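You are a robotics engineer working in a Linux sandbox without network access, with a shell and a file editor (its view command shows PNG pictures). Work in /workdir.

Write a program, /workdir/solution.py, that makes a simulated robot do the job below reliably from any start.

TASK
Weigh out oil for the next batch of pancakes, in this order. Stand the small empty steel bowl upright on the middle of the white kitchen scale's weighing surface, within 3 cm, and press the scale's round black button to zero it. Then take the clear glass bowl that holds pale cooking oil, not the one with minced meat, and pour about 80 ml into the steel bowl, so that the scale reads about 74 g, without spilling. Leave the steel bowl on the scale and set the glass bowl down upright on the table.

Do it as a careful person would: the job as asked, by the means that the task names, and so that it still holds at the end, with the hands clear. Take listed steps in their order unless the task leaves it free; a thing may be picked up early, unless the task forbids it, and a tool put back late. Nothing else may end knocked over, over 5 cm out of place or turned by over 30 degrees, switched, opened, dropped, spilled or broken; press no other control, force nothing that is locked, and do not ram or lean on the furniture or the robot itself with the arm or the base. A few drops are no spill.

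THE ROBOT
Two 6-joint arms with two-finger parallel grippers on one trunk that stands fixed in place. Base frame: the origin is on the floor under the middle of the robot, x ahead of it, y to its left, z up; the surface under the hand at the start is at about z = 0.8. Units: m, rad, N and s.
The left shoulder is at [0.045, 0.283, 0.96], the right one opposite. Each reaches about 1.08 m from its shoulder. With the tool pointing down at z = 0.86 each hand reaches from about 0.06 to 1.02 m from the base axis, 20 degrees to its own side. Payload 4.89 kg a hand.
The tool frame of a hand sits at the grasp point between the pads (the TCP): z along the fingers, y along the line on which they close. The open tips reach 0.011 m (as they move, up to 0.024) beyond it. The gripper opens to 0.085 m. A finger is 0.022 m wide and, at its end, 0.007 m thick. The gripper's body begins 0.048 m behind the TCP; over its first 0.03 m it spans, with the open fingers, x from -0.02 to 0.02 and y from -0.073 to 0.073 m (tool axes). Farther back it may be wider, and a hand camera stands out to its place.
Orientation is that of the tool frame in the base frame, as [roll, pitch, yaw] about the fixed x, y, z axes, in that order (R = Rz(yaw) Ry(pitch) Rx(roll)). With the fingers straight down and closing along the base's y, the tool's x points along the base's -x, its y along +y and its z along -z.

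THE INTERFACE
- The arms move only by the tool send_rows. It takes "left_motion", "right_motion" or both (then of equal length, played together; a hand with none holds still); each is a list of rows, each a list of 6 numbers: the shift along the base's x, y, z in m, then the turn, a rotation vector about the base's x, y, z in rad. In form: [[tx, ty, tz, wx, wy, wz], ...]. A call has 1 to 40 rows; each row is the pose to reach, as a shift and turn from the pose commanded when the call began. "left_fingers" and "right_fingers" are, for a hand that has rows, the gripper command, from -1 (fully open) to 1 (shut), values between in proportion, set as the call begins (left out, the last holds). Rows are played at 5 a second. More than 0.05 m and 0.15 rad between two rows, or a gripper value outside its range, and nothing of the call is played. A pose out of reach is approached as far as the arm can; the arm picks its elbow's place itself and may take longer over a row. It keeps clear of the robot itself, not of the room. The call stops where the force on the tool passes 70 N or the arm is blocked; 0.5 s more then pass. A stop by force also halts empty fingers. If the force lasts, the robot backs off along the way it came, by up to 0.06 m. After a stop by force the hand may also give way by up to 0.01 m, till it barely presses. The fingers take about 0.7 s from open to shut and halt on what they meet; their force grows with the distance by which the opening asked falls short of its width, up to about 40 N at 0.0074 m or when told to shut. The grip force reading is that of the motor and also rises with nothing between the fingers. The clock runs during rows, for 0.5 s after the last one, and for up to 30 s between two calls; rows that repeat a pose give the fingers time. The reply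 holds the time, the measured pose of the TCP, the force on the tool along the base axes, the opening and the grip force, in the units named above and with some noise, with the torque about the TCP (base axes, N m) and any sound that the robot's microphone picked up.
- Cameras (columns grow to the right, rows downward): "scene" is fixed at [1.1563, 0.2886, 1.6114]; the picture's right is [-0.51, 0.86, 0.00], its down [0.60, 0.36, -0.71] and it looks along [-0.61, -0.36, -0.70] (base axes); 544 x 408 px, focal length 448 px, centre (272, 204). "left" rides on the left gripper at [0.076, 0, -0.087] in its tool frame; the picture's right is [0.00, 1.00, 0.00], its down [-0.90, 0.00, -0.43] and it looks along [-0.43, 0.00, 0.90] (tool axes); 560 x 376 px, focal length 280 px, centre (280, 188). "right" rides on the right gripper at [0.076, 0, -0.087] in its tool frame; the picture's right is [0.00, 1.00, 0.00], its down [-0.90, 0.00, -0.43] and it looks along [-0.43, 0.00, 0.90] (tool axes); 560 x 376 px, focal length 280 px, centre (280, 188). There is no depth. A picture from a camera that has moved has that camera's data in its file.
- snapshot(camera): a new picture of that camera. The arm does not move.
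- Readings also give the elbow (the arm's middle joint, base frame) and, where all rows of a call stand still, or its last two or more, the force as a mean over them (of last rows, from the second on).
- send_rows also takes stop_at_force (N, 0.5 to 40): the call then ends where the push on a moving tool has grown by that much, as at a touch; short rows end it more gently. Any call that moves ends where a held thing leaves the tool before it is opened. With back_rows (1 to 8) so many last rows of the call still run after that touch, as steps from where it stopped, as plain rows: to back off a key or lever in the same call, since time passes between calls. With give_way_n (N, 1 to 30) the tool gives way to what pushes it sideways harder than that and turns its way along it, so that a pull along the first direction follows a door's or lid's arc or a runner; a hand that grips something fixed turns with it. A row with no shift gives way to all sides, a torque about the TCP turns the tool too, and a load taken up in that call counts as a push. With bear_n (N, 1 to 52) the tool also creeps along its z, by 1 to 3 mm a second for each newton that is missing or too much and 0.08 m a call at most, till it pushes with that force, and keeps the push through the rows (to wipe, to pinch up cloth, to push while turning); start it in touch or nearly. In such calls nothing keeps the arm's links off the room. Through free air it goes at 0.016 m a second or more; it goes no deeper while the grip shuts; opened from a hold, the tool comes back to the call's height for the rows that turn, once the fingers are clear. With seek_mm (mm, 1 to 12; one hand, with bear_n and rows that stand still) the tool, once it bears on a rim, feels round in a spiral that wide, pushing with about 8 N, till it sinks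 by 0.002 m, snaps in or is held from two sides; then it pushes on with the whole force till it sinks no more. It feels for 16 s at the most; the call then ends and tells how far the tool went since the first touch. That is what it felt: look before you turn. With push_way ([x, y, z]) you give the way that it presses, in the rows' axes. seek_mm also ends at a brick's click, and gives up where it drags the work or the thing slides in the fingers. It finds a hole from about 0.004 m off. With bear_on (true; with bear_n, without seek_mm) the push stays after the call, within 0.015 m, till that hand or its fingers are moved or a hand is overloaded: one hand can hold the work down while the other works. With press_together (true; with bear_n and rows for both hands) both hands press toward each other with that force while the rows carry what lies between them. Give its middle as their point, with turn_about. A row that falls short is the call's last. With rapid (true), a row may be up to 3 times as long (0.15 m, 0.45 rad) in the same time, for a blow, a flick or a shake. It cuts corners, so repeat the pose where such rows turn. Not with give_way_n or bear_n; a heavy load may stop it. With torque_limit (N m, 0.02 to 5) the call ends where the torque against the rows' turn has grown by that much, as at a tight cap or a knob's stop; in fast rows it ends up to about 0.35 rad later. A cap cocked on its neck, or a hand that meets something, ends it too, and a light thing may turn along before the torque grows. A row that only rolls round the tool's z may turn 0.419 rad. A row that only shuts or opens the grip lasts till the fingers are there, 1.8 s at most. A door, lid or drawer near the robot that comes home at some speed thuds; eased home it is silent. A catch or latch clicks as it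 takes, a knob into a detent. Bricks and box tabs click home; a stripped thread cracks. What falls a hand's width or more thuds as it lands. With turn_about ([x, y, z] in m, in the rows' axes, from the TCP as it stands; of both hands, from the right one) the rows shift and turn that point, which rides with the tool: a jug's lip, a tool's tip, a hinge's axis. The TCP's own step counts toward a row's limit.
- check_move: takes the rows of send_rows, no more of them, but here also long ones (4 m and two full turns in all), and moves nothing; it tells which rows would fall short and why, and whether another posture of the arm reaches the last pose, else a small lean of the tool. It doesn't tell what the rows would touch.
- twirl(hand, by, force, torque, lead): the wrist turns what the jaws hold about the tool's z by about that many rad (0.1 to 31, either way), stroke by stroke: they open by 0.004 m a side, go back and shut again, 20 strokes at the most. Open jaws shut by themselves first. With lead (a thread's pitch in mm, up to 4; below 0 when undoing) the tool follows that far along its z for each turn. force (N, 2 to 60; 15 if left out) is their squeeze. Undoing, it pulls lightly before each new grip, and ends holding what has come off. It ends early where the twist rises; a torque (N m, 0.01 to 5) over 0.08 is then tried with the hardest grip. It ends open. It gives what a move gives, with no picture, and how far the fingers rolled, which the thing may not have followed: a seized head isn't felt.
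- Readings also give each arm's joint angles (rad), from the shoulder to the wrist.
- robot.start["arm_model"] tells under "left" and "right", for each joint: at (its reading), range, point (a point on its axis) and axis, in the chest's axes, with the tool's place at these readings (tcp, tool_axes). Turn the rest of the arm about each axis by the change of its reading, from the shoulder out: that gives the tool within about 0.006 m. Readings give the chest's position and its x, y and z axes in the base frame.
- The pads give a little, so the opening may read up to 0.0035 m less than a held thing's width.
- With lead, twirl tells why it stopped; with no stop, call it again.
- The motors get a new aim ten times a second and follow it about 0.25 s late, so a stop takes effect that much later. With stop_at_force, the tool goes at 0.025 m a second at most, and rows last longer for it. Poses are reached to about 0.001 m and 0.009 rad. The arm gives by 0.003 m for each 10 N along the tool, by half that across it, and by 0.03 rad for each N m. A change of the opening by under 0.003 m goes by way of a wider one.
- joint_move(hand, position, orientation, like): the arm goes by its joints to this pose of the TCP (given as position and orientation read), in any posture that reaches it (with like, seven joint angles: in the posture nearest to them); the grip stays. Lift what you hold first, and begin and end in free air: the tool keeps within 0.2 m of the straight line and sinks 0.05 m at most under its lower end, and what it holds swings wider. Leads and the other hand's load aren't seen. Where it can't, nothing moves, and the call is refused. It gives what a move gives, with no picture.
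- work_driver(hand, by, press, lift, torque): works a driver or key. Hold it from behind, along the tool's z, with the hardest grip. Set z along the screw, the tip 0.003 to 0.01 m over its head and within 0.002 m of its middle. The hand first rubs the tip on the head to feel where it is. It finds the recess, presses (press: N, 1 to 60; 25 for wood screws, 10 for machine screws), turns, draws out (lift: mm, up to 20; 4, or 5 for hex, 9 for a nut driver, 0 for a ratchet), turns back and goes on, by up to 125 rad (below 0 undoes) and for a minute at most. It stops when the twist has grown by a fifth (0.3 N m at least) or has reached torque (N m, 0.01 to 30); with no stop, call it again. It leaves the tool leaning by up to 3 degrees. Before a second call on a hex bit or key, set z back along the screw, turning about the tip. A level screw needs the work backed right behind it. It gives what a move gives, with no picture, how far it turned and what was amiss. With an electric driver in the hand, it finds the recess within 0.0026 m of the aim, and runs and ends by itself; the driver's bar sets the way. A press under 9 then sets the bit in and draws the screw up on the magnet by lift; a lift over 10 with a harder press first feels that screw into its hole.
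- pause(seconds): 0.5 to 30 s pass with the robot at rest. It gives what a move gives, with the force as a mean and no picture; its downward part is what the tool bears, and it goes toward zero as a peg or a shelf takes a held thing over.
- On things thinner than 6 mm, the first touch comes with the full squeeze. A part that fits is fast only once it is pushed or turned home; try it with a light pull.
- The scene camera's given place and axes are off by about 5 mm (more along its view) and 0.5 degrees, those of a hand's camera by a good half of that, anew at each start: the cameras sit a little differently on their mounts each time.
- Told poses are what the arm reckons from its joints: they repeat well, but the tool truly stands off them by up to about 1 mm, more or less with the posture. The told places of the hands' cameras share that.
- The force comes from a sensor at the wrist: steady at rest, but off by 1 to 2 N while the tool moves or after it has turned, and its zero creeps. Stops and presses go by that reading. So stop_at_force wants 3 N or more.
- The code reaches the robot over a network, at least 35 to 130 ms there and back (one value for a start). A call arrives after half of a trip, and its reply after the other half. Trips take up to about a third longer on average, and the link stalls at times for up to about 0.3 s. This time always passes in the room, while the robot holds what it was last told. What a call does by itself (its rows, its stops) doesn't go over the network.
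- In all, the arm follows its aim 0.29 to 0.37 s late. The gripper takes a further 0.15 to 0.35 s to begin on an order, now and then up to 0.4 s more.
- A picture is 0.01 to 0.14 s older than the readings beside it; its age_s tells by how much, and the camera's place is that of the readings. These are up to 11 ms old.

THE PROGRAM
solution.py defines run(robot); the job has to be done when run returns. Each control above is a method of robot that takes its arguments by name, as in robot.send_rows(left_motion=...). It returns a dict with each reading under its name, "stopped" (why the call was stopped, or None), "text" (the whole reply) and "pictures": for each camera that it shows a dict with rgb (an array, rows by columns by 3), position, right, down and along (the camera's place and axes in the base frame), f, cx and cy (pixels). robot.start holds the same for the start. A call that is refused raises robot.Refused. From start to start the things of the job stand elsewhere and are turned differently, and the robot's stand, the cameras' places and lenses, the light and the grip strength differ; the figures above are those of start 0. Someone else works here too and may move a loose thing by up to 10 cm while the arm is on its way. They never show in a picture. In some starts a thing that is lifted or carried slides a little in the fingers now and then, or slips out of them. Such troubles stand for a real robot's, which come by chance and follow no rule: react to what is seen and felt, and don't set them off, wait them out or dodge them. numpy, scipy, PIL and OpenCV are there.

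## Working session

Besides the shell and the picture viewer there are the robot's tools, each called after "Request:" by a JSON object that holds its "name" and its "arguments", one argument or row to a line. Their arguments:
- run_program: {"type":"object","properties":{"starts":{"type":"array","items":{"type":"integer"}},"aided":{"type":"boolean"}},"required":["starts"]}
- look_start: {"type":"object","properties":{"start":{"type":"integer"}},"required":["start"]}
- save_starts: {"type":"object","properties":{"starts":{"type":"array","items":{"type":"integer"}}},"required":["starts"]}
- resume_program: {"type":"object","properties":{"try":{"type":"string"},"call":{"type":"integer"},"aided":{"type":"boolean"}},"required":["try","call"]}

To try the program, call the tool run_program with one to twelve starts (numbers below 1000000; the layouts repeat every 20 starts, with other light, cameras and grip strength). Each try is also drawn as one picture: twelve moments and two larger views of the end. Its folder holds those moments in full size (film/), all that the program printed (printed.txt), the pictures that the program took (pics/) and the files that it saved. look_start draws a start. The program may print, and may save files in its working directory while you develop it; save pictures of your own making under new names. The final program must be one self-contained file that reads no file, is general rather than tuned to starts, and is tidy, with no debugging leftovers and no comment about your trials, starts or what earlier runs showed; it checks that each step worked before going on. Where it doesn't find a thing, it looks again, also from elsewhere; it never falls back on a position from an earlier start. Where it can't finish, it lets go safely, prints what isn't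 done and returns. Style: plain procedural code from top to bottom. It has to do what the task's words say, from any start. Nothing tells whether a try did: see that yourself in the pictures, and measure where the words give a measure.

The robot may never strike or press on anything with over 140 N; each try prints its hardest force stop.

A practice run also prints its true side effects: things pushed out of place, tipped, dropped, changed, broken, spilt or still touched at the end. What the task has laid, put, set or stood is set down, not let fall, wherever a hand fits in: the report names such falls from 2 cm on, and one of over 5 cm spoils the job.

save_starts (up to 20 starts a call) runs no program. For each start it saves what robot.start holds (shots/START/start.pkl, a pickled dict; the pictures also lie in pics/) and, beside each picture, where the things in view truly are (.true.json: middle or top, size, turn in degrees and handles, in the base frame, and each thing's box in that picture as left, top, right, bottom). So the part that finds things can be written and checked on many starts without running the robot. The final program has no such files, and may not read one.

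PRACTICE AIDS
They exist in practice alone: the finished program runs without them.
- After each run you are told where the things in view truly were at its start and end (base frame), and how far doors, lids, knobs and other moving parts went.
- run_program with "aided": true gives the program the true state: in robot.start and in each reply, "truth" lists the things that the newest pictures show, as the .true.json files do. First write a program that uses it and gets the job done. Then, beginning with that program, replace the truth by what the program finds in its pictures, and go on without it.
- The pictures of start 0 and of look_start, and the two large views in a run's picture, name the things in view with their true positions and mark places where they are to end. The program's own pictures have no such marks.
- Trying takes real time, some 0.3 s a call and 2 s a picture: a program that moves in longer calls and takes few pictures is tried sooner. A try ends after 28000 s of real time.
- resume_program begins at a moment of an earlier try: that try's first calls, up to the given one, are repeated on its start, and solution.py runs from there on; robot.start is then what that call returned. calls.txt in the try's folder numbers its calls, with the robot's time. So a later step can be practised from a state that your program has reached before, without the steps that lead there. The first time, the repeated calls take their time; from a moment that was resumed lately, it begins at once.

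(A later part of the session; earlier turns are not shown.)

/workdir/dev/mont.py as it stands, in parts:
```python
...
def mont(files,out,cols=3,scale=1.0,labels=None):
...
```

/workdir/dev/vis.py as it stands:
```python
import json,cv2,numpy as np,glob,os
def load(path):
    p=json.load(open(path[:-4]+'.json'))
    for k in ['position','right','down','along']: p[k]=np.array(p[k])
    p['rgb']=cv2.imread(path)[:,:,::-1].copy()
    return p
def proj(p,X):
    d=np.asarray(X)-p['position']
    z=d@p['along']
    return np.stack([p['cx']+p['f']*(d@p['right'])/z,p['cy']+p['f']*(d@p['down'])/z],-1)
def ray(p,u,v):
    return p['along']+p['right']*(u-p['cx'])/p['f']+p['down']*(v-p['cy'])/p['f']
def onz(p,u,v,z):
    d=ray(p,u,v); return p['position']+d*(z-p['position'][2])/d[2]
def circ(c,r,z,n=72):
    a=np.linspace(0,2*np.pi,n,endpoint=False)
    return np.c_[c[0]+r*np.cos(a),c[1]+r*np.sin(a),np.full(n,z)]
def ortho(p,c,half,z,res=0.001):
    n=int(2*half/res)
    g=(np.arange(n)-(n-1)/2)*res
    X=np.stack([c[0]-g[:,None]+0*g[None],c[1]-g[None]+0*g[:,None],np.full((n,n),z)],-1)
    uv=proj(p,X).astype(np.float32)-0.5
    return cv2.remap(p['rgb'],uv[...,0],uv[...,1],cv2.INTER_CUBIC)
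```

Request:
{"name": "run_program", "arguments": {
  "starts": [3,4,5,6,7,8,9,12,16,19],
  "aided": true
}}

```text
start 3: the program ran to its end; ended at 100 s after 72 calls; force stops 0; side effects: none; picture: runs/006_start3/film.png
truly, at the start (base frame, m): steel bowl middle [0.41, 0.29, 0.83], turned -174.0 degrees; kitchen scale pan top [0.508, 0.05, 0.818], turned -90.0 degrees; kitchen scale tare button middle [0.404, -0.005, 0.819], slid to -0.0 (shut 0.0, open 0.002); oil bowl middle [0.789, 0.129, 0.831], turned -90.0 degrees; front steel table top [0.794, -0.25, 0.8], turned -90.0 degrees; folded pancake middle [0.695, -0.118, 0.827]; folded pancake middle [0.703, -0.06, 0.825]; mint leaf middle [0.743, -0.124, 0.834], turned 167.0 degrees; egg middle [0.658, 0.388, 0.824], turned -103.0 degrees; mint leaf middle [0.755, -0.158, 0.829], turned -14.0 degrees; herb leaf middle [0.759, -0.162, 0.828], turned -83.0 degrees; kitchen scale middle [0.49, 0.05, 0.809], turned -90.0 degrees; folded pancake middle [0.74, -0.035, 0.824]; speckled plate middle [0.737, -0.08, 0.813], turned -90.0 degrees; perilla leaf middle [0.782, -0.136, 0.828], turned -17.0 degrees; herb leaf middle [0.782, -0.163, 0.829], turned -49.0 degrees
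truly, at the end (base frame, m): steel bowl middle [0.507, 0.05, 0.848], turned -175.0 degrees; kitchen scale pan top [0.508, 0.05, 0.818], turned -90.0 degrees; kitchen scale tare button middle [0.404, -0.005, 0.819], slid to -0.0 (shut 0.0, open 0.002); oil bowl middle [0.791, 0.13, 0.831], turned -89.0 degrees; wooden pestle middle [0.888, 0.216, 0.934], turned -126.0 degrees; kitchen scale middle [0.49, 0.05, 0.809], turned -90.0 degrees; turmeric jar lid middle [0.907, 0.074, 0.876], turned -76.0 degrees; wooden mortar middle [0.919, 0.183, 0.855], turned -90.0 degrees; turmeric jar middle [0.907, 0.074, 0.841], turned -76.0 degrees; folded pancake middle [0.703, -0.06, 0.825]; folded pancake middle [0.695, -0.118, 0.827]; folded pancake middle [0.804, -0.023, 0.827]; folded pancake middle [0.74, -0.035, 0.824]; pork bowl middle [0.859, 0.352, 0.828], turned -90.0 degrees; egg middle [0.658, 0.388, 0.824], turned -103.0 degrees; salt jar lid middle [1.009, 0.135, 0.876], turned -48.0 degrees
truly, parts that move: kitchen scale tare button slides from 0 (shut) to 2 (open) mm: -0 at the start, -0 to 1.7 on the way, -0 at the end

start 4: the program ran to its end; ended at 100 s after 72 calls; force stops 0; side effects: none; picture: runs/006_start4/film.png
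truly, at the start (base frame, m): steel bowl middle [0.497, 0.223, 0.83], turned 30.0 degrees; kitchen scale pan top [0.558, 0.0, 0.818], turned -90.0 degrees; kitchen scale tare button middle [0.454, -0.055, 0.819], slid to -0.0 (shut 0.0, open 0.002); oil bowl middle [0.748, 0.105, 0.831], turned -166.0 degrees; front steel table top [0.844, -0.3, 0.8], turned -90.0 degrees; kitchen scale middle [0.54, 0.0, 0.809], turned -90.0 degrees; folded pancake middle [0.745, -0.168, 0.827]; egg middle [0.708, 0.338, 0.824], turned -103.0 degrees; folded pancake middle [0.753, -0.11, 0.825]; mint leaf middle [0.793, -0.174, 0.834], turned 167.0 degrees; egg tray middle [0.705, 0.365, 0.811], turned -90.0 degrees; mint leaf middle [0.805, -0.208, 0.829], turned -14.0 degrees; egg middle [0.708, 0.408, 0.824], turned -103.0 degrees; folded pancake middle [0.79, -0.085, 0.824]; herb leaf middle [0.809, -0.212, 0.828], turned -83.0 degrees; speckled plate middle [0.787, -0.13, 0.813], turned -90.0 degrees
truly, at the end (base frame, m): steel bowl middle [0.555, 0.0, 0.848], turned 27.0 degrees; kitchen scale pan top [0.558, 0.0, 0.818], turned -90.0 degrees; kitchen scale tare button middle [0.454, -0.055, 0.819], slid to -0.0 (shut 0.0, open 0.002); oil bowl middle [0.75, 0.107, 0.831], turned -164.0 degrees; kitchen scale middle [0.54, 0.0, 0.809], turned -90.0 degrees; wooden pestle middle [0.938, 0.166, 0.934], turned -126.0 degrees; egg middle [0.708, 0.338, 0.824], turned -103.0 degrees; folded pancake middle [0.753, -0.11, 0.825]; folded pancake middle [0.745, -0.168, 0.827]; egg tray middle [0.705, 0.365, 0.811], turned -90.0 degrees; folded pancake middle [0.79, -0.085, 0.824]; wooden mortar middle [0.969, 0.133, 0.855], turned -90.0 degrees; speckled plate middle [0.787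, -0.13, 0.813], turned -90.0 degrees; mint leaf middle [0.793, -0.174, 0.834], turned 167.0 degrees; turmeric jar lid middle [0.957, 0.024, 0.876], turned -76.0 degrees; egg middle [0.708, 0.408, 0.824], turned -103.0 degrees
truly, parts that move: kitchen scale tare button slides from 0 (shut) to 2 (open) mm: -0 at the start, -0 to 1.6 on the way, -0 at the end

start 5: the program ran to its end; ended at 102 s after 72 calls; force stops 0; side effects: none; picture: runs/006_start5/film.png
truly, at the start (base frame, m): steel bowl middle [0.353, 0.463, 0.83], turned 32.0 degrees; kitchen scale pan top [0.458, 0.0, 0.818], turned -90.0 degrees; oil bowl middle [0.739, 0.079, 0.831], turned -90.0 degrees; front steel table top [0.744, -0.3, 0.8], turned -90.0 degrees; egg middle [0.608, 0.408, 0.824], turned -103.0 degrees; egg middle [0.608, 0.338, 0.824], turned -103.0 degrees; egg tray middle [0.605, 0.365, 0.811], turned -90.0 degrees; folded pancake middle [0.645, -0.168, 0.827]; folded pancake middle [0.653, -0.11, 0.825]; mint leaf middle [0.693, -0.174, 0.834], turned 167.0 degrees; folded pancake middle [0.69, -0.085, 0.824]; speckled plate middle [0.687, -0.13, 0.813], turned -90.0 degrees; mint leaf middle [0.705, -0.208, 0.829], turned -14.0 degrees; herb leaf middle [0.709, -0.212, 0.828], turned -83.0 degrees; kitchen scale middle [0.44, 0.0, 0.809], turned -90.0 degrees; perilla leaf middle [0.73, -0.155, 0.824], turned 37.0 degrees
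truly, at the end (base frame, m): steel bowl middle [0.457, 0.001, 0.848], turned 30.0 degrees; kitchen scale pan top [0.458, 0.0, 0.818], turned -90.0 degrees; kitchen scale tare button middle [0.354, -0.055, 0.819], slid to -0.0 (shut 0.0, open 0.002); oil bowl middle [0.742, 0.081, 0.831], turned -86.0 degrees; front steel table top [0.744, -0.3, 0.8], turned -90.0 degrees; wooden pestle middle [0.838, 0.166, 0.934], turned -126.0 degrees; kitchen scale middle [0.44, 0.0, 0.809], turned -90.0 degrees; turmeric jar lid middle [0.857, 0.024, 0.876], turned -76.0 degrees; wooden mortar middle [0.869, 0.133, 0.855], turned -90.0 degrees; turmeric jar middle [0.857, 0.024, 0.841], turned -76.0 degrees; folded pancake middle [0.653, -0.11, 0.825]; folded pancake middle [0.645, -0.168, 0.827]; folded pancake middle [0.754, -0.073, 0.827]; folded pancake middle [0.69, -0.085, 0.824]; pork bowl middle [0.809, 0.302, 0.828], turned -90.0 degrees; egg middle [0.608, 0.338, 0.824], turned -103.0 degrees
truly, parts that move: kitchen scale tare button slides from 0 (shut) to 2 (open) mm: -0 at the start, -0 to 1.5 on the way, -0 at the end

start 6: the program ran to its end; ended at 120 s after 90 calls; force stops 0; side effects: none; picture: runs/006_start6/film.png
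truly, at the start (base frame, m): steel bowl middle [0.499, 0.313, 0.83], turned 81.0 degrees; kitchen scale pan top [0.508, -0.05, 0.818], turned -90.0 degrees; kitchen scale tare button middle [0.404, -0.105, 0.819], slid to -0.0 (shut 0.0, open 0.002); oil bowl middle [0.789, 0.029, 0.831], turned -90.0 degrees; front steel table top [0.793, -0.35, 0.8], turned -90.0 degrees; egg middle [0.658, 0.358, 0.824], turned -103.0 degrees; egg middle [0.658, 0.288, 0.824], turned -103.0 degrees; egg tray middle [0.655, 0.315, 0.811], turned -90.0 degrees; folded pancake middle [0.695, -0.218, 0.827]; kitchen scale middle [0.49, -0.05, 0.809], turned -90.0 degrees; folded pancake middle [0.703, -0.16, 0.825]; mint leaf middle [0.743, -0.224, 0.834], turned 167.0 degrees; folded pancake middle [0.74, -0.136, 0.824]; mint leaf middle [0.755, -0.258, 0.829], turned -14.0 degrees; speckled plate middle [0.737, -0.18, 0.813], turned -90.0 degrees; side plate middle [0.715, 0.525, 0.822], turned -88.0 degrees
truly, at the end (base frame, m): steel bowl middle [0.507, -0.049, 0.848], turned 77.0 degrees; kitchen scale pan top [0.508, -0.05, 0.818], turned -90.0 degrees; kitchen scale tare button middle [0.404, -0.105, 0.819], slid to -0.0 (shut 0.0, open 0.002); oil bowl middle [0.792, 0.03, 0.831], turned -84.0 degrees; wooden pestle middle [0.888, 0.116, 0.934], turned -126.0 degrees; kitchen scale middle [0.49, -0.05, 0.809], turned -90.0 degrees; turmeric jar lid middle [0.907, -0.026, 0.876], turned -76.0 degrees; wooden mortar middle [0.919, 0.083, 0.855], turned -90.0 degrees; turmeric jar middle [0.907, -0.026, 0.841], turned -76.0 degrees; folded pancake middle [0.703, -0.16, 0.825]; folded pancake middle [0.695, -0.218, 0.827]; folded pancake middle [0.804, -0.123, 0.827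]; folded pancake middle [0.74, -0.136, 0.824]; pork bowl middle [0.859, 0.252, 0.828], turned -90.0 degrees; egg middle [0.658, 0.288, 0.824], turned -103.0 degrees; salt jar lid middle [1.009, 0.035, 0.876], turned -48.0 degrees
truly, parts that move: kitchen scale tare button slides from 0 (shut) to 2 (open) mm: -0 at the start, -0 to 1.8 on the way, -0 at the end

start 7: the program ran to its end; ended at 85 s after 70 calls; force stops 0; side effects: none; picture: runs/006_start7/film.png
truly, at the start (base frame, m): steel bowl middle [0.647, 0.178, 0.83], turned 80.0 degrees; kitchen scale pan top [0.558, 0.0, 0.818], turned -90.0 degrees; kitchen scale tare button middle [0.454, -0.055, 0.819], slid to -0.0 (shut 0.0, open 0.002); oil bowl middle [0.839, 0.079, 0.831], turned -90.0 degrees; front steel table top [0.843, -0.3, 0.8], turned -90.0 degrees; folded pancake middle [0.745, -0.168, 0.827]; egg middle [0.708, 0.338, 0.824], turned -103.0 degrees; kitchen scale middle [0.54, 0.0, 0.809], turned -90.0 degrees; rice bowl middle [0.715, -0.43, 0.827], turned -90.0 degrees; mint leaf middle [0.793, -0.174, 0.834], turned 167.0 degrees; folded pancake middle [0.753, -0.11, 0.825]; mint leaf middle [0.805, -0.208, 0.829], turned -14.0 degrees; herb leaf middle [0.809, -0.212, 0.828], turned -83.0 degrees; egg tray middle [0.705, 0.365, 0.811], turned -90.0 degrees; egg middle [0.708, 0.408, 0.824], turned -103.0 degrees; sauce bowl middle [0.827, -0.3, 0.83], turned -90.0 degrees
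truly, at the end (base frame, m): steel bowl middle [0.557, 0.0, 0.848], turned 77.0 degrees; kitchen scale pan top [0.558, 0.0, 0.818], turned -90.0 degrees; kitchen scale tare button middle [0.454, -0.055, 0.819], slid to -0.0 (shut 0.0, open 0.002); oil bowl middle [0.84, 0.086, 0.831], turned -83.0 degrees; front steel table top [0.843, -0.3, 0.8], turned -90.0 degrees; kitchen scale middle [0.54, 0.0, 0.809], turned -90.0 degrees; egg middle [0.708, 0.338, 0.824], turned -103.0 degrees; folded pancake middle [0.753, -0.11, 0.825]; folded pancake middle [0.745, -0.168, 0.827]; egg tray middle [0.705, 0.365, 0.811], turned -90.0 degrees; folded pancake middle [0.79, -0.086, 0.824]; speckled plate middle [0.787, -0.13, 0.813], turned -90.0 degrees; mint leaf middle [0.793, -0.174, 0.834], turned 167.0 degrees; egg middle [0.708, 0.408, 0.824], turned -103.0 degrees; mint leaf middle [0.805, -0.208, 0.829], turned -14.0 degrees; herb leaf middle [0.809, -0.212, 0.828], turned -83.0 degrees
truly, parts that move: kitchen scale tare button slides from 0 (shut) to 2 (open) mm: -0 at the start, -0 to 1.5 on the way, -0 at the end

start 8: the program ran to its end; ended at 101 s after 76 calls; force stops 0; side effects: none; picture: runs/006_start8/film.png
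truly, at the start (base frame, m): steel bowl middle [0.365, 0.515, 0.83], turned -70.0 degrees; kitchen scale pan top [0.458, 0.05, 0.818], turned -90.0 degrees; kitchen scale tare button middle [0.354, -0.005, 0.819], slid to -0.0 (shut 0.0, open 0.002); oil bowl middle [0.739, 0.129, 0.831], turned -90.0 degrees; front steel table top [0.744, -0.25, 0.8], turned -90.0 degrees; kitchen scale middle [0.44, 0.05, 0.809], turned -90.0 degrees; folded pancake middle [0.653, -0.06, 0.825]; folded pancake middle [0.645, -0.118, 0.827]; folded pancake middle [0.69, -0.035, 0.824]; speckled plate middle [0.687, -0.08, 0.813], turned -90.0 degrees; mint leaf middle [0.693, -0.124, 0.834], turned 167.0 degrees; egg middle [0.608, 0.388, 0.824], turned -103.0 degrees; folded pancake middle [0.754, -0.023, 0.827]; mint leaf middle [0.705, -0.158, 0.829], turned -14.0 degrees; perilla leaf middle [0.73, -0.105, 0.824], turned 37.0 degrees; egg middle [0.608, 0.458, 0.824], turned -103.0 degrees
truly, at the end (base frame, m): steel bowl middle [0.457, 0.051, 0.848], turned -72.0 degrees; kitchen scale pan top [0.458, 0.05, 0.818], turned -90.0 degrees; kitchen scale tare button middle [0.354, -0.005, 0.819], slid to -0.0 (shut 0.0, open 0.002); oil bowl middle [0.741, 0.131, 0.831], turned -88.0 degrees; front steel table top [0.744, -0.25, 0.8], turned -90.0 degrees; wooden pestle middle [0.838, 0.216, 0.934], turned -126.0 degrees; kitchen scale middle [0.44, 0.05, 0.809], turned -90.0 degrees; turmeric jar lid middle [0.857, 0.074, 0.876], turned -76.0 degrees; wooden mortar middle [0.869, 0.183, 0.855], turned -90.0 degrees; turmeric jar middle [0.857, 0.074, 0.841], turned -76.0 degrees; folded pancake middle [0.653, -0.06, 0.825]; folded pancake middle [0.645, -0.118, 0.827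]; folded pancake middle [0.754, -0.023, 0.827]; folded pancake middle [0.69, -0.035, 0.824]; pork bowl middle [0.809, 0.352, 0.828], turned -90.0 degrees; egg middle [0.608, 0.388, 0.824], turned -103.0 degrees
truly, parts that move: kitchen scale tare button slides from 0 (shut) to 2 (open) mm: -0 at the start, -0 to 1.7 on the way, -0 at the end

start 9: the program ran to its end; ended at 99 s after 72 calls; force stops 0; side effects: none; picture: runs/006_start9/film.png
truly, at the start (base frame, m): steel bowl middle [0.45, 0.365, 0.83], turned 136.0 degrees; kitchen scale pan top [0.508, 0.0, 0.818], turned -90.0 degrees; oil bowl middle [0.687, 0.105, 0.831], turned -92.0 degrees; folded pancake middle [0.695, -0.168, 0.827]; folded pancake middle [0.703, -0.11, 0.825]; kitchen scale middle [0.49, 0.0, 0.809], turned -90.0 degrees; mint leaf middle [0.743, -0.174, 0.834], turned 167.0 degrees; folded pancake middle [0.74, -0.086, 0.824]; speckled plate middle [0.737, -0.13, 0.813], turned -90.0 degrees; egg middle [0.658, 0.338, 0.824], turned -103.0 degrees; mint leaf middle [0.755, -0.208, 0.829], turned -14.0 degrees; herb leaf middle [0.759, -0.212, 0.828], turned -83.0 degrees; egg middle [0.658, 0.408, 0.824], turned -103.0 degrees; perilla leaf middle [0.782, -0.186, 0.828], turned -17.0 degrees; perilla leaf middle [0.78, -0.155, 0.824], turned 37.0 degrees; egg tray middle [0.655, 0.365, 0.811], turned -90.0 degrees
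truly, at the end (base frame, m): steel bowl middle [0.507, 0.0, 0.848], turned 133.0 degrees; kitchen scale pan top [0.508, 0.0, 0.818], turned -90.0 degrees; kitchen scale tare button middle [0.404, -0.055, 0.819], slid to -0.0 (shut 0.0, open 0.002); oil bowl middle [0.689, 0.106, 0.831], turned -90.0 degrees; kitchen scale middle [0.49, 0.0, 0.809], turned -90.0 degrees; wooden pestle middle [0.888, 0.166, 0.934], turned -126.0 degrees; egg middle [0.658, 0.338, 0.824], turned -103.0 degrees; folded pancake middle [0.703, -0.11, 0.825]; folded pancake middle [0.695, -0.168, 0.827]; egg tray middle [0.655, 0.365, 0.811], turned -90.0 degrees; folded pancake middle [0.74, -0.086, 0.824]; speckled plate middle [0.737, -0.13, 0.813], turned -90.0 degrees; mint leaf middle [0.743, -0.174, 0.834], turned 167.0 degrees; wooden mortar middle [0.919, 0.133, 0.855], turned -90.0 degrees; egg middle [0.658, 0.408, 0.824], turned -103.0 degrees; turmeric jar lid middle [0.907, 0.024, 0.876], turned -76.0 degrees
truly, parts that move: kitchen scale tare button slides from 0 (shut) to 2 (open) mm: -0 at the start, -0 to 1.6 on the way, -0 at the end

start 12: the program ran to its end; ended at 99 s after 72 calls; force stops 0; side effects: none; picture: runs/006_start12/film.png
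truly, at the start (base frame, m): steel bowl middle [0.515, 0.382, 0.83], turned 29.0 degrees; kitchen scale pan top [0.558, -0.05, 0.818], turned -90.0 degrees; kitchen scale tare button middle [0.454, -0.105, 0.819], slid to -0.0 (shut 0.0, open 0.002); oil bowl middle [0.839, 0.029, 0.831], turned -90.0 degrees; front steel table top [0.844, -0.35, 0.8], turned -90.0 degrees; kitchen scale middle [0.54, -0.05, 0.809], turned -90.0 degrees; folded pancake middle [0.745, -0.218, 0.827]; folded pancake middle [0.753, -0.16, 0.825]; folded pancake middle [0.79, -0.135, 0.824]; mint leaf middle [0.793, -0.224, 0.834], turned 167.0 degrees; speckled plate middle [0.787, -0.18, 0.813], turned -90.0 degrees; egg middle [0.708, 0.288, 0.824], turned -103.0 degrees; mint leaf middle [0.805, -0.258, 0.829], turned -14.0 degrees; herb leaf middle [0.809, -0.262, 0.828], turned -83.0 degrees; perilla leaf middle [0.83, -0.205, 0.824], turned 37.0 degrees; perilla leaf middle [0.832, -0.236, 0.828], turned -17.0 degrees
truly, at the end (base frame, m): steel bowl middle [0.558, -0.052, 0.848], turned 26.0 degrees; kitchen scale pan top [0.558, -0.05, 0.818], turned -90.0 degrees; kitchen scale tare button middle [0.454, -0.105, 0.819], slid to -0.0 (shut 0.0, open 0.002); oil bowl middle [0.842, 0.029, 0.831], turned -85.0 degrees; front steel table top [0.844, -0.35, 0.8], turned -90.0 degrees; wooden pestle middle [0.938, 0.116, 0.934], turned -126.0 degrees; kitchen scale middle [0.54, -0.05, 0.809], turned -90.0 degrees; turmeric jar lid middle [0.957, -0.026, 0.876], turned -76.0 degrees; wooden mortar middle [0.969, 0.083, 0.855], turned -90.0 degrees; turmeric jar middle [0.957, -0.026, 0.841], turned -76.0 degrees; folded pancake middle [0.753, -0.16, 0.825]; folded pancake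 middle [0.745, -0.218, 0.827]; folded pancake middle [0.854, -0.123, 0.827]; folded pancake middle [0.79, -0.135, 0.824]; pork bowl middle [0.909, 0.252, 0.828], turned -90.0 degrees; egg middle [0.708, 0.288, 0.824], turned -103.0 degrees
truly, parts that move: kitchen scale tare button slides from 0 (shut) to 2 (open) mm: -0 at the start, -0 to 1.6 on the way, -0 at the end

start 16: the program ran to its end; ended at 95 s after 72 calls; force stops 0; side effects: none; picture: runs/006_start16/film.png
truly, at the start (base frame, m): steel bowl middle [0.462, 0.184, 0.83], turned 175.0 degrees; kitchen scale pan top [0.508, 0.0, 0.818], turned -90.0 degrees; kitchen scale tare button middle [0.404, -0.055, 0.819], slid to -0.0 (shut 0.0, open 0.002); oil bowl middle [0.637, 0.182, 0.831], turned -13.0 degrees; front steel table top [0.794, -0.3, 0.8], turned -90.0 degrees; folded pancake middle [0.695, -0.168, 0.827]; folded pancake middle [0.703, -0.11, 0.825]; kitchen scale middle [0.49, 0.0, 0.809], turned -90.0 degrees; mint leaf middle [0.743, -0.174, 0.834], turned 167.0 degrees; folded pancake middle [0.74, -0.085, 0.824]; speckled plate middle [0.737, -0.13, 0.813], turned -90.0 degrees; mint leaf middle [0.755, -0.208, 0.829], turned -14.0 degrees; herb leaf middle [0.759, -0.212, 0.828], turned -83.0 degrees; perilla leaf middle [0.782, -0.186, 0.828], turned -17.0 degrees; perilla leaf middle [0.78, -0.155, 0.824], turned 37.0 degrees; herb leaf middle [0.782, -0.213, 0.829], turned -49.0 degrees
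truly, at the end (base frame, m): steel bowl middle [0.51, 0.0, 0.848], turned 175.0 degrees; kitchen scale pan top [0.508, 0.0, 0.818], turned -90.0 degrees; kitchen scale tare button middle [0.404, -0.055, 0.819], slid to -0.0 (shut 0.0, open 0.002); oil bowl middle [0.64, 0.184, 0.831], turned -10.0 degrees; front steel table top [0.794, -0.3, 0.8], turned -90.0 degrees; kitchen scale middle [0.49, 0.0, 0.809], turned -90.0 degrees; egg middle [0.658, 0.338, 0.824], turned -103.0 degrees; egg tray middle [0.655, 0.365, 0.811], turned -90.0 degrees; egg middle [0.658, 0.408, 0.824], turned -103.0 degrees; folded pancake middle [0.703, -0.11, 0.825]; folded pancake middle [0.695, -0.168, 0.827]; folded pancake middle [0.74, -0.085, 0.824]; wooden pestle middle [0.888, 0.166, 0.934], turned -126.0 degrees; speckled plate middle [0.737, -0.13, 0.813], turned -90.0 degrees; mint leaf middle [0.743, -0.174, 0.834], turned 167.0 degrees; pork bowl middle [0.859, 0.302, 0.828], turned -90.0 degrees
truly, parts that move: kitchen scale tare button slides from 0 (shut) to 2 (open) mm: -0 at the start, -0 to 1.5 on the way, -0 at the end

start 19: the program ran to its end; ended at 126 s after 95 calls; force stops 0; side effects: none; picture: runs/006_start19/film.png
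truly, at the start (base frame, m): steel bowl middle [0.524, 0.275, 0.83], turned 165.0 degrees; kitchen scale pan top [0.508, 0.0, 0.818], turned -90.0 degrees; kitchen scale tare button middle [0.404, -0.055, 0.819], slid to -0.0 (shut 0.0, open 0.002); oil bowl middle [0.705, 0.126, 0.831], turned 91.0 degrees; front steel table top [0.793, -0.3, 0.8], turned -90.0 degrees; folded pancake middle [0.695, -0.168, 0.827]; mint leaf middle [0.743, -0.174, 0.834], turned 167.0 degrees; folded pancake middle [0.703, -0.11, 0.825]; mint leaf middle [0.755, -0.208, 0.829], turned -14.0 degrees; herb leaf middle [0.759, -0.212, 0.828], turned -83.0 degrees; herb leaf middle [0.781, -0.214, 0.829], turned -49.0 degrees; perilla leaf middle [0.782, -0.186, 0.828], turned -17.0 degrees; speckled plate middle [0.737, -0.13, 0.813], turned -90.0 degrees; folded pancake middle [0.74, -0.086, 0.824]; perilla leaf middle [0.78, -0.155, 0.824], turned 37.0 degrees; herb leaf middle [0.8, -0.171, 0.826], turned -28.0 degrees
truly, at the end (base frame, m): steel bowl middle [0.508, 0.0, 0.848], turned 165.0 degrees; kitchen scale pan top [0.508, 0.0, 0.818], turned -90.0 degrees; kitchen scale tare button middle [0.404, -0.055, 0.819], slid to -0.0 (shut 0.0, open 0.002); oil bowl middle [0.708, 0.128, 0.831], turned 95.0 degrees; kitchen scale middle [0.49, 0.0, 0.809], turned -90.0 degrees; wooden pestle middle [0.888, 0.166, 0.934], turned -126.0 degrees; egg middle [0.658, 0.338, 0.824], turned -103.0 degrees; folded pancake middle [0.703, -0.11, 0.825]; folded pancake middle [0.695, -0.168, 0.827]; egg tray middle [0.655, 0.365, 0.811], turned -90.0 degrees; egg middle [0.658, 0.408, 0.824], turned -103.0 degrees; folded pancake middle [0.74, -0.086, 0.824]; wooden mortar middle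 [0.919, 0.133, 0.855], turned -90.0 degrees; pork bowl middle [0.859, 0.302, 0.828], turned -90.0 degrees; speckled plate middle [0.737, -0.13, 0.813], turned -90.0 degrees; mint leaf middle [0.743, -0.174, 0.834], turned 167.0 degrees
truly, parts that move: kitchen scale tare button slides from 0 (shut) to 2 (open) mm: -0 at the start, -0 to 1.6 on the way, -0 at the end
```

```bash
cd /workdir; for s in 3 4 5 8 9 12 16; do echo == $s; grep -o "in-hand \[[^]]*\]\|FAILED.*\|MOVED [a-z ]*" runs/006_start$s/printed.txt | sed 's/in-hand//; s/\.//g; s/  */ /g' | uniq | tr '\n' ' '; echo; done; for s in 6 7 19; do echo == $s; grep -v '^ *$' runs/006_start$s/printed.txt | grep -v '^\[\]' | sed 's/ pics.*//; s/the force on the tool changed.*//; s/  snap//' | cut -c1-170 | awk -v s=$s '(s==7 && NR>13) || (s==6 && NR<24) || (s==19 && NR<30)'; done
```

```text
== 3
 [ -0 -51 41]  [ 2 -50 41]  [ 1 -51 41]  [ -0 -62 41]  [ -1 -62 41]  [ -2 -62 41]  [ -2 -61 40]  [ -2 -62 40]  [ -3 -63 40]  [ -3 -62 40]  [ -2 -62 40]  [ -2 -63 40]  [ -2 -62 41] 
== 4
 [ -0 -51 41]  [ 3 -51 41]  [ 2 -51 41]  [ -1 -61 42]  [ -2 -61 41]  [ -2 -62 42]  [ -3 -62 42]  [ -2 -62 42]  [ -3 -62 41]  [ -3 -61 41]  [ -2 -61 41] 
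== 5
MOVED side plate   [ -0 -51 41]  [ 1 -51 41]  [ 1 -50 40]  [ -0 -61 41]  [ -2 -61 41]  [ -3 -62 40]  [ -2 -62 40]  [ -2 -62 41]  [ -2 -62 40]  [ -3 -62 40]  [ -2 -62 40]  [ -2 -61 40]  [ -3 -62 40]  [ -3 -62 41] 
== 8
MOVED side plate   [ 0 -51 41]  [ 1 -50 40]  [ 0 -62 41]  [ -2 -62 40]  [ -3 -61 41]  [ -3 -61 40]  [ -2 -62 40]  [ -2 -62 41]  [ -2 -61 41]  [ -3 -61 41]  [ -3 -62 41]  [ -3 -61 40] 
== 9
 [ -1 -50 41]  [ 1 -51 40]  [ 1 -50 40]  [ 1 -50 41]  [ -1 -61 41]  [ -1 -62 41]  [ -2 -62 41]  [ -1 -61 41]  [ -2 -62 42]  [ -2 -62 41]  [ -2 -61 41]  [ -2 -62 40]  [ -3 -62 41] 
== 12
MOVED side plate   [ -0 -51 41]  [ 1 -51 40]  [ 1 -52 46]  [ 0 -61 42]  [ -1 -63 41]  [ -1 -62 41]  [ -2 -63 43]  [ -2 -62 45]  [ -3 -63 44]  [ -2 -62 44]  [ -1 -62 45] 
== 16
 [ -1 -50 42]  [ -2 -50 41]  [ -1 -61 41]  [ -3 -61 40]  [ -3 -61 41]  [ -4 -62 40]  [ -3 -62 41]  [ -3 -62 40]  [ -3 -62 41]  [ -3 -61 40] 
== 6
 survey left 2.3 w 0.0853  | ste [0.499, 0.313, 0.83] t0 y81.0 | oil [0.789, 0.029, 0.831] t0 y-90.0
 watch0 right 4.5 w 0.0853  | ste [0.499, 0.313, 0.83] t0 y81.0 | oil [0.789, 0.029, 0.831] t0 y-90.0
 steel bowl high left 7.3 w 0.0403  MOVED side plate [0.715, 0.525, 0.81] | ste [0.499, 0.313, 0.83] t0 y81.0 | oil [0.789, 0.029, 0.831] t0 y-90.0
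 steel bowl low left 9.1 w 0.0403  | ste [0.499, 0.313, 0.83] t0 y81.0 | oil [0.789, 0.029, 0.831] t0 y-90.0
 steel bowl around left 12.2 w 0.0403  | ste [0.499, 0.313, 0.83] t0 y81.0 in-hand [  0. -51.  41.] | oil [0.789, 0.029, 0.831] t0 y-90.0
grip t 14.8 p [0.4989, 0.3716, 0.8585] o [-2.915, 0.001, -3.14] F [0.2, 0.2, 0.1] T [0.0, 0.03, -0.01] w 0.004 g 29.3 stop None
lifted t 16.7 p [0.4992, 0.3717, 0.8715] o [-2.923, -0.003, -3.14] F [0.2, -0.1, -1.0] T [0.04, 0.03, -0.02] w 0.004 g 29.5 stop None
 steel bowl held left 16.7 w 0.004  | ste [0.497, 0.314, 0.843] t0 y80.0 in-hand [  2. -50.  40.] | oil [0.789, 0.029, 0.831] t0 y-90.0
 steel bowl over left 22.0 w 0.004  | ste [0.507, -0.049, 0.866] t0 y79.0 in-hand [  1. -50.  41.] | oil [0.789, 0.029, 0.831] t0 y-90.0
 steel bowl over right 22.0 w 0.004  | ste [0.507, -0.049, 0.866] t0 y79.0 in-hand [  1. -50.  41.] | oil [0.789, 0.029, 0.831] t0 y-90.0
set t 24.0 p [0.5087, 0.0081, 0.8763] o [-2.922, 0.005, -3.138] F [0.1, 0.2, 1.0] T [0.0, -0.03, 0.0] w 0.004 g 29.2 stop stopped in row 2 (left hand): 
 steel bowl placed left 29.3 w 0.04  | ste [0.507, -0.05, 0.848] t0 y79.0 | oil [0.789, 0.029, 0.831] t0 y-90.0
 survey2 left 31.9 w 0.04  | ste [0.507, -0.05, 0.848] t0 y79.0 | oil [0.789, 0.029, 0.831] t0 y-90.0
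 button right 34.1 w 0.04  | ste [0.507, -0.05, 0.848] t0 y79.0 | oil [0.789, 0.029, 0.831] t0 y-90.0
 button low right 35.6 w 0.04  | ste [0.46, -0.035, 0.848] t0 y79.0 | oil [0.789, 0.029, 0.831] t0 y-90.0
press t 37.3 p [0.4044, -0.1055, 0.8426] o [-3.14, -0.002, 3.138] F [0.9, 0.4, 3.4] T [-0.07, 0.07, 0.01] w 0.0 g 22.7 stop stopped in row 2 (right hand): 
['heard: click']
 tared right 40.7 w 0.04  | ste [0.465, -0.03, 0.848] t0 y79.0 | oil [0.789, 0.029, 0.831] t0 y-90.0
 steel bowl high left 43.3 w 0.04  | ste [0.465, -0.03, 0.848] t0 y79.0 | oil [0.789, 0.029, 0.831] t0 y-90.0
 steel bowl low left 45.1 w 0.04  | ste [0.465, -0.03, 0.848] t0 y79.0 | oil [0.789, 0.029, 0.831] t0 y-90.0
 steel bowl around left 48.1 w 0.04  | ste [0.465, -0.03, 0.848] t0 y79.0 in-hand [  0. -51.  41.] | oil [0.789, 0.029, 0.831] t0 y-90.0
grip t 50.5 p [0.4654, 0.0286, 0.8768] o [-2.918, -0.004, -3.138] F [-0.2, -0.3, 0.1] T [0.09, -0.02, 0.0] w 0.0031 g 28.5 stop None
lifted t 52.4 p [0.4648, 0.0285, 0.8887] o [-2.925, 0.002, 3.136] F [-0.2, -0.5, -0.7] T [0.11, -0.02, 0.0] w 0.0031 g 28.2 stop None
== 7
 button right 31.7 w 0.04  | ste [0.502, 0.0, 0.848] t0 y78.0 | oil [0.839, 0.079, 0.831] t0 y-90.0
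 steel bowl high left 36.2 w 0.04  | ste [0.502, 0.0, 0.848] t0 y78.0 | oil [0.839, 0.079, 0.831] t0 y-90.0
 steel bowl low left 38.0 w 0.04  | ste [0.502, 0.0, 0.848] t0 y78.0 | oil [0.839, 0.079, 0.831] t0 y-90.0
 steel bowl around left 41.0 w 0.04  | ste [0.502, 0.0, 0.848] t0 y78.0 in-hand [  0. -51.  41.] | oil [0.839, 0.079, 0.831] t0 y-90.0
grip t 43.6 p [0.502, 0.0583, 0.8769] o [-2.923, 0.0, -3.137] F [-0.1, -0.7, -0.1] T [0.1, -0.04, 0.0] w 0.0032 g 26.3 stop None
lifted t 45.5 p [0.5019, 0.0585, 0.8891] o [-2.923, 0.0, -3.137] F [-0.6, -0.8, -0.9] T [0.16, -0.08, 0.0] w 0.0032 g 26.4 stop None
 steel bowl held left 45.5 w 0.0032  | ste [0.501, 0.0, 0.86] t0 y78.0 in-hand [  1. -51.  41.] | oil [0.839, 0.079, 0.831] t0 y-90.0
 steel bowl over left 48.2 w 0.0032  | ste [0.557, 0.0, 0.866] t0 y77.0 in-hand [  1. -51.  41.] | oil [0.839, 0.079, 0.831] t0 y-90.0
 steel bowl over right 48.2 w 0.0032  | ste [0.557, 0.0, 0.866] t0 y77.0 in-hand [  1. -51.  41.] | oil [0.839, 0.079, 0.831] t0 y-90.0
set t 50.0 p [0.5579, 0.0582, 0.8766] o [-2.92, 0.003, -3.14] F [0.3, 0.5, 0.3] T [-0.1, 0.03, 0.0] w 0.0032 g 26.4 stop stopped in row 2 (left hand): 
 steel bowl placed left 55.2 w 0.04  | ste [0.557, 0.0, 0.848] t0 y77.0 | oil [0.839, 0.079, 0.831] t0 y-90.0
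 survey2 left 57.6 w 0.04  | ste [0.557, 0.0, 0.848] t0 y77.0 | oil [0.839, 0.079, 0.831] t0 y-90.0
 button right 59.8 w 0.04  | ste [0.557, 0.0, 0.848] t0 y77.0 | oil [0.839, 0.079, 0.831] t0 y-90.0
 button low right 61.2 w 0.04  | ste [0.557, 0.0, 0.848] t0 y77.0 | oil [0.839, 0.079, 0.831] t0 y-90.0
press t 62.8 p [0.4544, -0.0555, 0.8428] o [-3.142, -0.001, 3.14] F [-0.9, 0.0, 1.7] T [-0.03, -0.09, 0.02] w 0.0 g 20.9 stop stopped in row 2 (right hand): 
['heard: click']
 tared right 66.2 w 0.04  | ste [0.557, 0.0, 0.848] t0 y77.0 | oil [0.839, 0.079, 0.831] t0 y-90.0
 oil bowl high left 68.8 w 0.04  | ste [0.557, 0.0, 0.848] t0 y77.0 | oil [0.839, 0.079, 0.831] t0 y-90.0
 oil bowl low left 70.6 w 0.04  | ste [0.557, 0.0, 0.848] t0 y77.0 | oil [0.839, 0.079, 0.831] t0 y-90.0
 oil bowl around left 73.6 w 0.04  | ste [0.557, 0.0, 0.848] t0 y77.0 | oil [0.839, 0.079, 0.831] t0 y-90.0 in-hand [  0. -62.  41.]
grip t 75.9 p [0.7914, 0.1257, 0.8617] o [-2.988, 0.002, -2.349] F [-0.8, -0.5, -0.1] T [0.05, 0.01, -0.04] w 0.0049 g 28.5 stop None
lifted t 77.8 p [0.7919, 0.1268, 0.8744] o [-2.977, 0.0, -2.358] F [-0.5, 0.5, -3.9] T [0.12, 0.14, -0.02] w 0.0049 g 28.6 stop None
 oil bowl held left 77.8 w 0.0049  | ste [0.557, 0.0, 0.848] t0 y77.0 | oil [0.842, 0.08, 0.844] t1 y-89.0 in-hand [ -2. -63.  41.]
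lift t 80.0 p [0.7916, 0.1267, 0.9583] o [-2.979, -0.002, -2.358] F [0.2, -0.1, 0.0] T [0.02, 0.02, -0.01] w 0.0 g 24.8 stop stopped in row 8 (left hand): the held thing 
 oil bowl lifted left 80.0 w 0.0  | ste [0.557, 0.0, 0.848] t0 y77.0 | oil [0.84, 0.086, 0.831] t0 y-83.0
 oil bowl over left 84.4 w 0.0  | ste [0.557, 0.0, 0.848] t0 y77.0 | oil [0.84, 0.086, 0.831] t0 y-83.0
 oil bowl over right 84.4 w 0.0  | ste [0.557, 0.0, 0.848] t0 y77.0 | oil [0.84, 0.086, 0.831] t0 y-83.0
FAILED lost oil
 fail left 84.4 w 0.0  | ste [0.557, 0.0, 0.848] t0 y77.0 | oil [0.84, 0.086, 0.831] t0 y-83.0
== 19
 survey left 1.7 w 0.0853  | ste [0.524, 0.275, 0.83] t0 y165.0 | oil [0.705, 0.126, 0.831] t0 y91.0
 watch0 right 4.0 w 0.0853  | ste [0.524, 0.275, 0.83] t0 y165.0 | oil [0.705, 0.126, 0.831] t0 y91.0
 steel bowl high left 6.9 w 0.04  | ste [0.524, 0.275, 0.83] t0 y165.0 | oil [0.705, 0.126, 0.831] t0 y91.0
 steel bowl low left 8.7 w 0.04  | ste [0.524, 0.275, 0.83] t0 y165.0 | oil [0.705, 0.126, 0.831] t0 y91.0
 steel bowl around left 11.8 w 0.04  | ste [0.524, 0.275, 0.83] t0 y165.0 in-hand [ -0. -50.  41.] | oil [0.705, 0.126, 0.831] t0 y91.0
grip t 14.2 p [0.5235, 0.3331, 0.8591] o [-2.925, -0.002, -3.138] F [0.2, -0.1, 0.1] T [0.05, 0.03, -0.02] w 0.0052 g 36.2 stop None
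lifted t 16.2 p [0.5239, 0.3337, 0.8711] o [-2.915, 0.002, 3.136] F [-0.2, 0.4, -1.0] T [-0.04, -0.04, -0.02] w 0.0052 g 36.5 stop None
 steel bowl held left 16.2 w 0.0052  | ste [0.524, 0.275, 0.843] t1 y165.0 in-hand [ -0. -51.  41.] | oil [0.705, 0.126, 0.831] t0 y91.0
 steel bowl over left 21.0 w 0.0052  | ste [0.508, 0.0, 0.867] t0 y165.0 in-hand [  0. -51.  40.] | oil [0.705, 0.126, 0.831] t0 y91.0
 steel bowl over right 21.0 w 0.0052  | ste [0.508, 0.0, 0.867] t0 y165.0 in-hand [  0. -51.  40.] | oil [0.705, 0.126, 0.831] t0 y91.0
set t 23.0 p [0.5078, 0.0584, 0.8769] o [-2.922, 0.002, -3.14] F [0.2, -0.1, 0.7] T [0.03, -0.04, 0.02] w 0.0052 g 37.0 stop stopped in row 2 (left hand): 
 steel bowl placed left 28.2 w 0.04  | ste [0.508, 0.0, 0.848] t0 y165.0 | oil [0.705, 0.126, 0.831] t0 y91.0
 survey2 left 30.9 w 0.04  | ste [0.508, 0.0, 0.848] t0 y165.0 | oil [0.705, 0.126, 0.831] t0 y91.0
 button right 33.1 w 0.04  | ste [0.483, 0.017, 0.848] t0 y165.0 | oil [0.705, 0.126, 0.831] t0 y91.0
 steel bowl high left 37.8 w 0.04  | ste [0.483, 0.017, 0.848] t0 y165.0 | oil [0.705, 0.126, 0.831] t0 y91.0
 steel bowl low left 39.6 w 0.04  | ste [0.483, 0.017, 0.848] t0 y165.0 | oil [0.705, 0.126, 0.831] t0 y91.0
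 steel bowl around left 42.7 w 0.04  | ste [0.483, 0.017, 0.848] t0 y165.0 in-hand [ -0. -50.  41.] | oil [0.705, 0.126, 0.831] t0 y91.0
grip t 45.1 p [0.4826, 0.0747, 0.8766] o [-2.924, 0.002, -3.138] F [-0.1, 0.6, 0.1] T [-0.04, 0.0, 0.0] w 0.0052 g 37.3 stop None
lifted t 47.1 p [0.4835, 0.0758, 0.8888] o [-2.918, -0.003, 3.136] F [0.0, 0.3, -1.3] T [-0.01, 0.0, -0.03] w 0.0052 g 37.1 stop None
 steel bowl held left 47.1 w 0.0052  | ste [0.483, 0.017, 0.861] t1 y165.0 in-hand [  0. -51.  40.] | oil [0.705, 0.126, 0.831] t0 y91.0
 steel bowl over left 49.7 w 0.0052  | ste [0.507, 0.0, 0.867] t0 y165.0 in-hand [  1. -51.  40.] | oil [0.705, 0.126, 0.831] t0 y91.0
 steel bowl over right 49.7 w 0.0052  | ste [0.507, 0.0, 0.867] t0 y165.0 in-hand [  1. -51.  40.] | oil [0.705, 0.126, 0.831] t0 y91.0
set t 51.7 p [0.5082, 0.0583, 0.8763] o [-2.92, 0.004, 3.138] F [0.6, -0.3, 1.5] T [0.06, 0.02, -0.01] w 0.0052 g 36.3 stop stopped in row 2 (left hand): 
 steel bowl placed left 57.0 w 0.04  | ste [0.508, 0.0, 0.848] t0 y165.0 | oil [0.705, 0.126, 0.831] t0 y91.0
 survey2 left 59.6 w 0.04  | ste [0.508, 0.0, 0.848] t0 y165.0 | oil [0.705, 0.126, 0.831] t0 y91.0
 button right 61.9 w 0.04  | ste [0.508, 0.0, 0.848] t0 y165.0 | oil [0.705, 0.126, 0.831] t0 y91.0
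 button low right 63.4 w 0.04  | ste [0.508, 0.0, 0.848] t0 y165.0 | oil [0.705, 0.126, 0.831] t0 y91.0
press t 65.0 p [0.4039, -0.0548, 0.8429] o [-3.138, 0.0, -3.14] F [-0.5, 0.0, 1.7] T [-0.02, -0.01, -0.03] w 0.0 g 28.8 stop stopped in row 2 (right hand): 
['heard: click']
```

```bash
cd /workdir; grep "held thing" runs/006_start7/printed.txt | cut -c130-420; cat > dev/data.py <<'E'
import glob,pickle,json,numpy as np
def logs(pat='00[56]_*'):
    for f in sorted(glob.glob('/workdir/runs/'+pat+'/log.pkl')):
        for i,e in enumerate(pickle.load(open(f,'rb'))):
            e['id']=f.split('/')[-2]+':%d'%i
            yield e
def starts(cams=('left','right')):
    for d in sorted(glob.glob('/workdir/shots/*'),key=lambda d:int(d.split('/')[-1])):
        s=pickle.load(open(d+'/start.pkl','rb'))
        T={}
        for c in ['scene','right','left']:
            for t in json.load(open(f'{d}/pics/000_{c}.true.json'))['things']: T[t['name']]=t
        for c in cams:
            yield dict(id=d.split('/')[-1]+c,tag='start',cam=c,pic=s['pictures'][c],truth=T,width=0.085)
E
python3 - <<'E'
import sys; sys.path.insert(0,'dev')
from vis import *; from data import *; from mont import mont
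ims=[];acc=[]
for e in logs():
    if e['tag'] in('watch0','button') and e['id'].split(':')[0] in ('005_start2','006_start4','006_start6','006_start16'):
        pan=np.array(e['truth']['kitchen scale pan']['top'])
        im=ortho(e['pic'],pan+[-0.104,0,0],0.1,0.818,0.0005)[130:270,:,::-1].copy()
        for x in range(0,400,20): cv2.line(im,(x,0),(x,5+5*(x%100==0)),(0,0,255))
        cv2.line(im,(0,70),(30,70),(0,0,255))
        ims.append(im)
mont(ims,'out/m.png',4,1)
E
```

```text
ped in row 8 (left hand): the held thing left the tool; the commanded pose is now the measured one pics []
```

View /workdir/out/m.png

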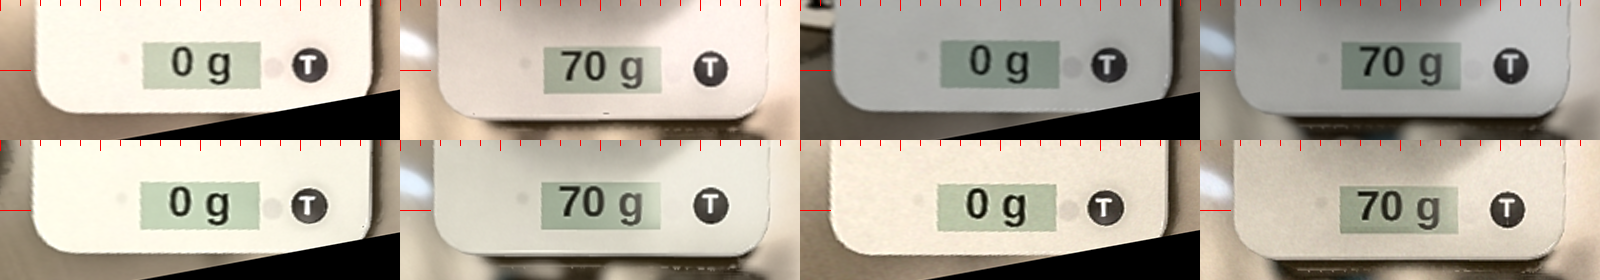

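Request:
{"name": "save_starts", "arguments": {
  "starts": [20,21,22,23,24,25,26,27,28,29,30,31,32,33,34,35,36,37,38,39]
}}

```text
shots/20: start.pkl, pics/000_scene.true.json, pics/000_right.true.json, pics/000_left.true.json
shots/21: start.pkl, pics/000_scene.true.json, pics/000_right.true.json, pics/000_left.true.json
shots/22: start.pkl, pics/000_scene.true.json, pics/000_right.true.json, pics/000_left.true.json
shots/23: start.pkl, pics/000_scene.true.json, pics/000_right.true.json, pics/000_left.true.json
shots/24: start.pkl, pics/000_scene.true.json, pics/000_right.true.json, pics/000_left.true.json
shots/25: start.pkl, pics/000_scene.true.json, pics/000_right.true.json, pics/000_left.true.json
shots/26: start.pkl, pics/000_scene.true.json, pics/000_right.true.json, pics/000_left.true.json
shots/27: start.pkl, pics/000_scene.true.json, pics/000_right.true.json, pics/000_left.true.json
shots/28: start.pkl, pics/000_scene.true.json, pics/000_right.true.json, pics/000_left.true.json
shots/29: start.pkl, pics/000_scene.true.json, pics/000_right.true.json, pics/000_left.true.json
shots/30: start.pkl, pics/000_scene.true.json, pics/000_right.true.json, pics/000_left.true.json
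shots/31: start.pkl, pics/000_scene.true.json, pics/000_right.true.json, pics/000_left.true.json
shots/32: start.pkl, pics/000_scene.true.json, pics/000_right.true.json, pics/000_left.true.json
shots/33: start.pkl, pics/000_scene.true.json, pics/000_right.true.json, pics/000_left.true.json
shots/34: start.pkl, pics/000_scene.true.json, pics/000_right.true.json, pics/000_left.true.json
shots/35: start.pkl, pics/000_scene.true.json, pics/000_right.true.json, pics/000_left.true.json
shots/36: start.pkl, pics/000_scene.true.json, pics/000_right.true.json, pics/000_left.true.json
shots/37: start.pkl, pics/000_scene.true.json, pics/000_right.true.json, pics/000_left.true.json
shots/38: start.pkl, pics/000_scene.true.json, pics/000_right.true.json, pics/000_left.true.json
shots/39: start.pkl, pics/000_scene.true.json, pics/000_right.true.json, pics/000_left.true.json
```

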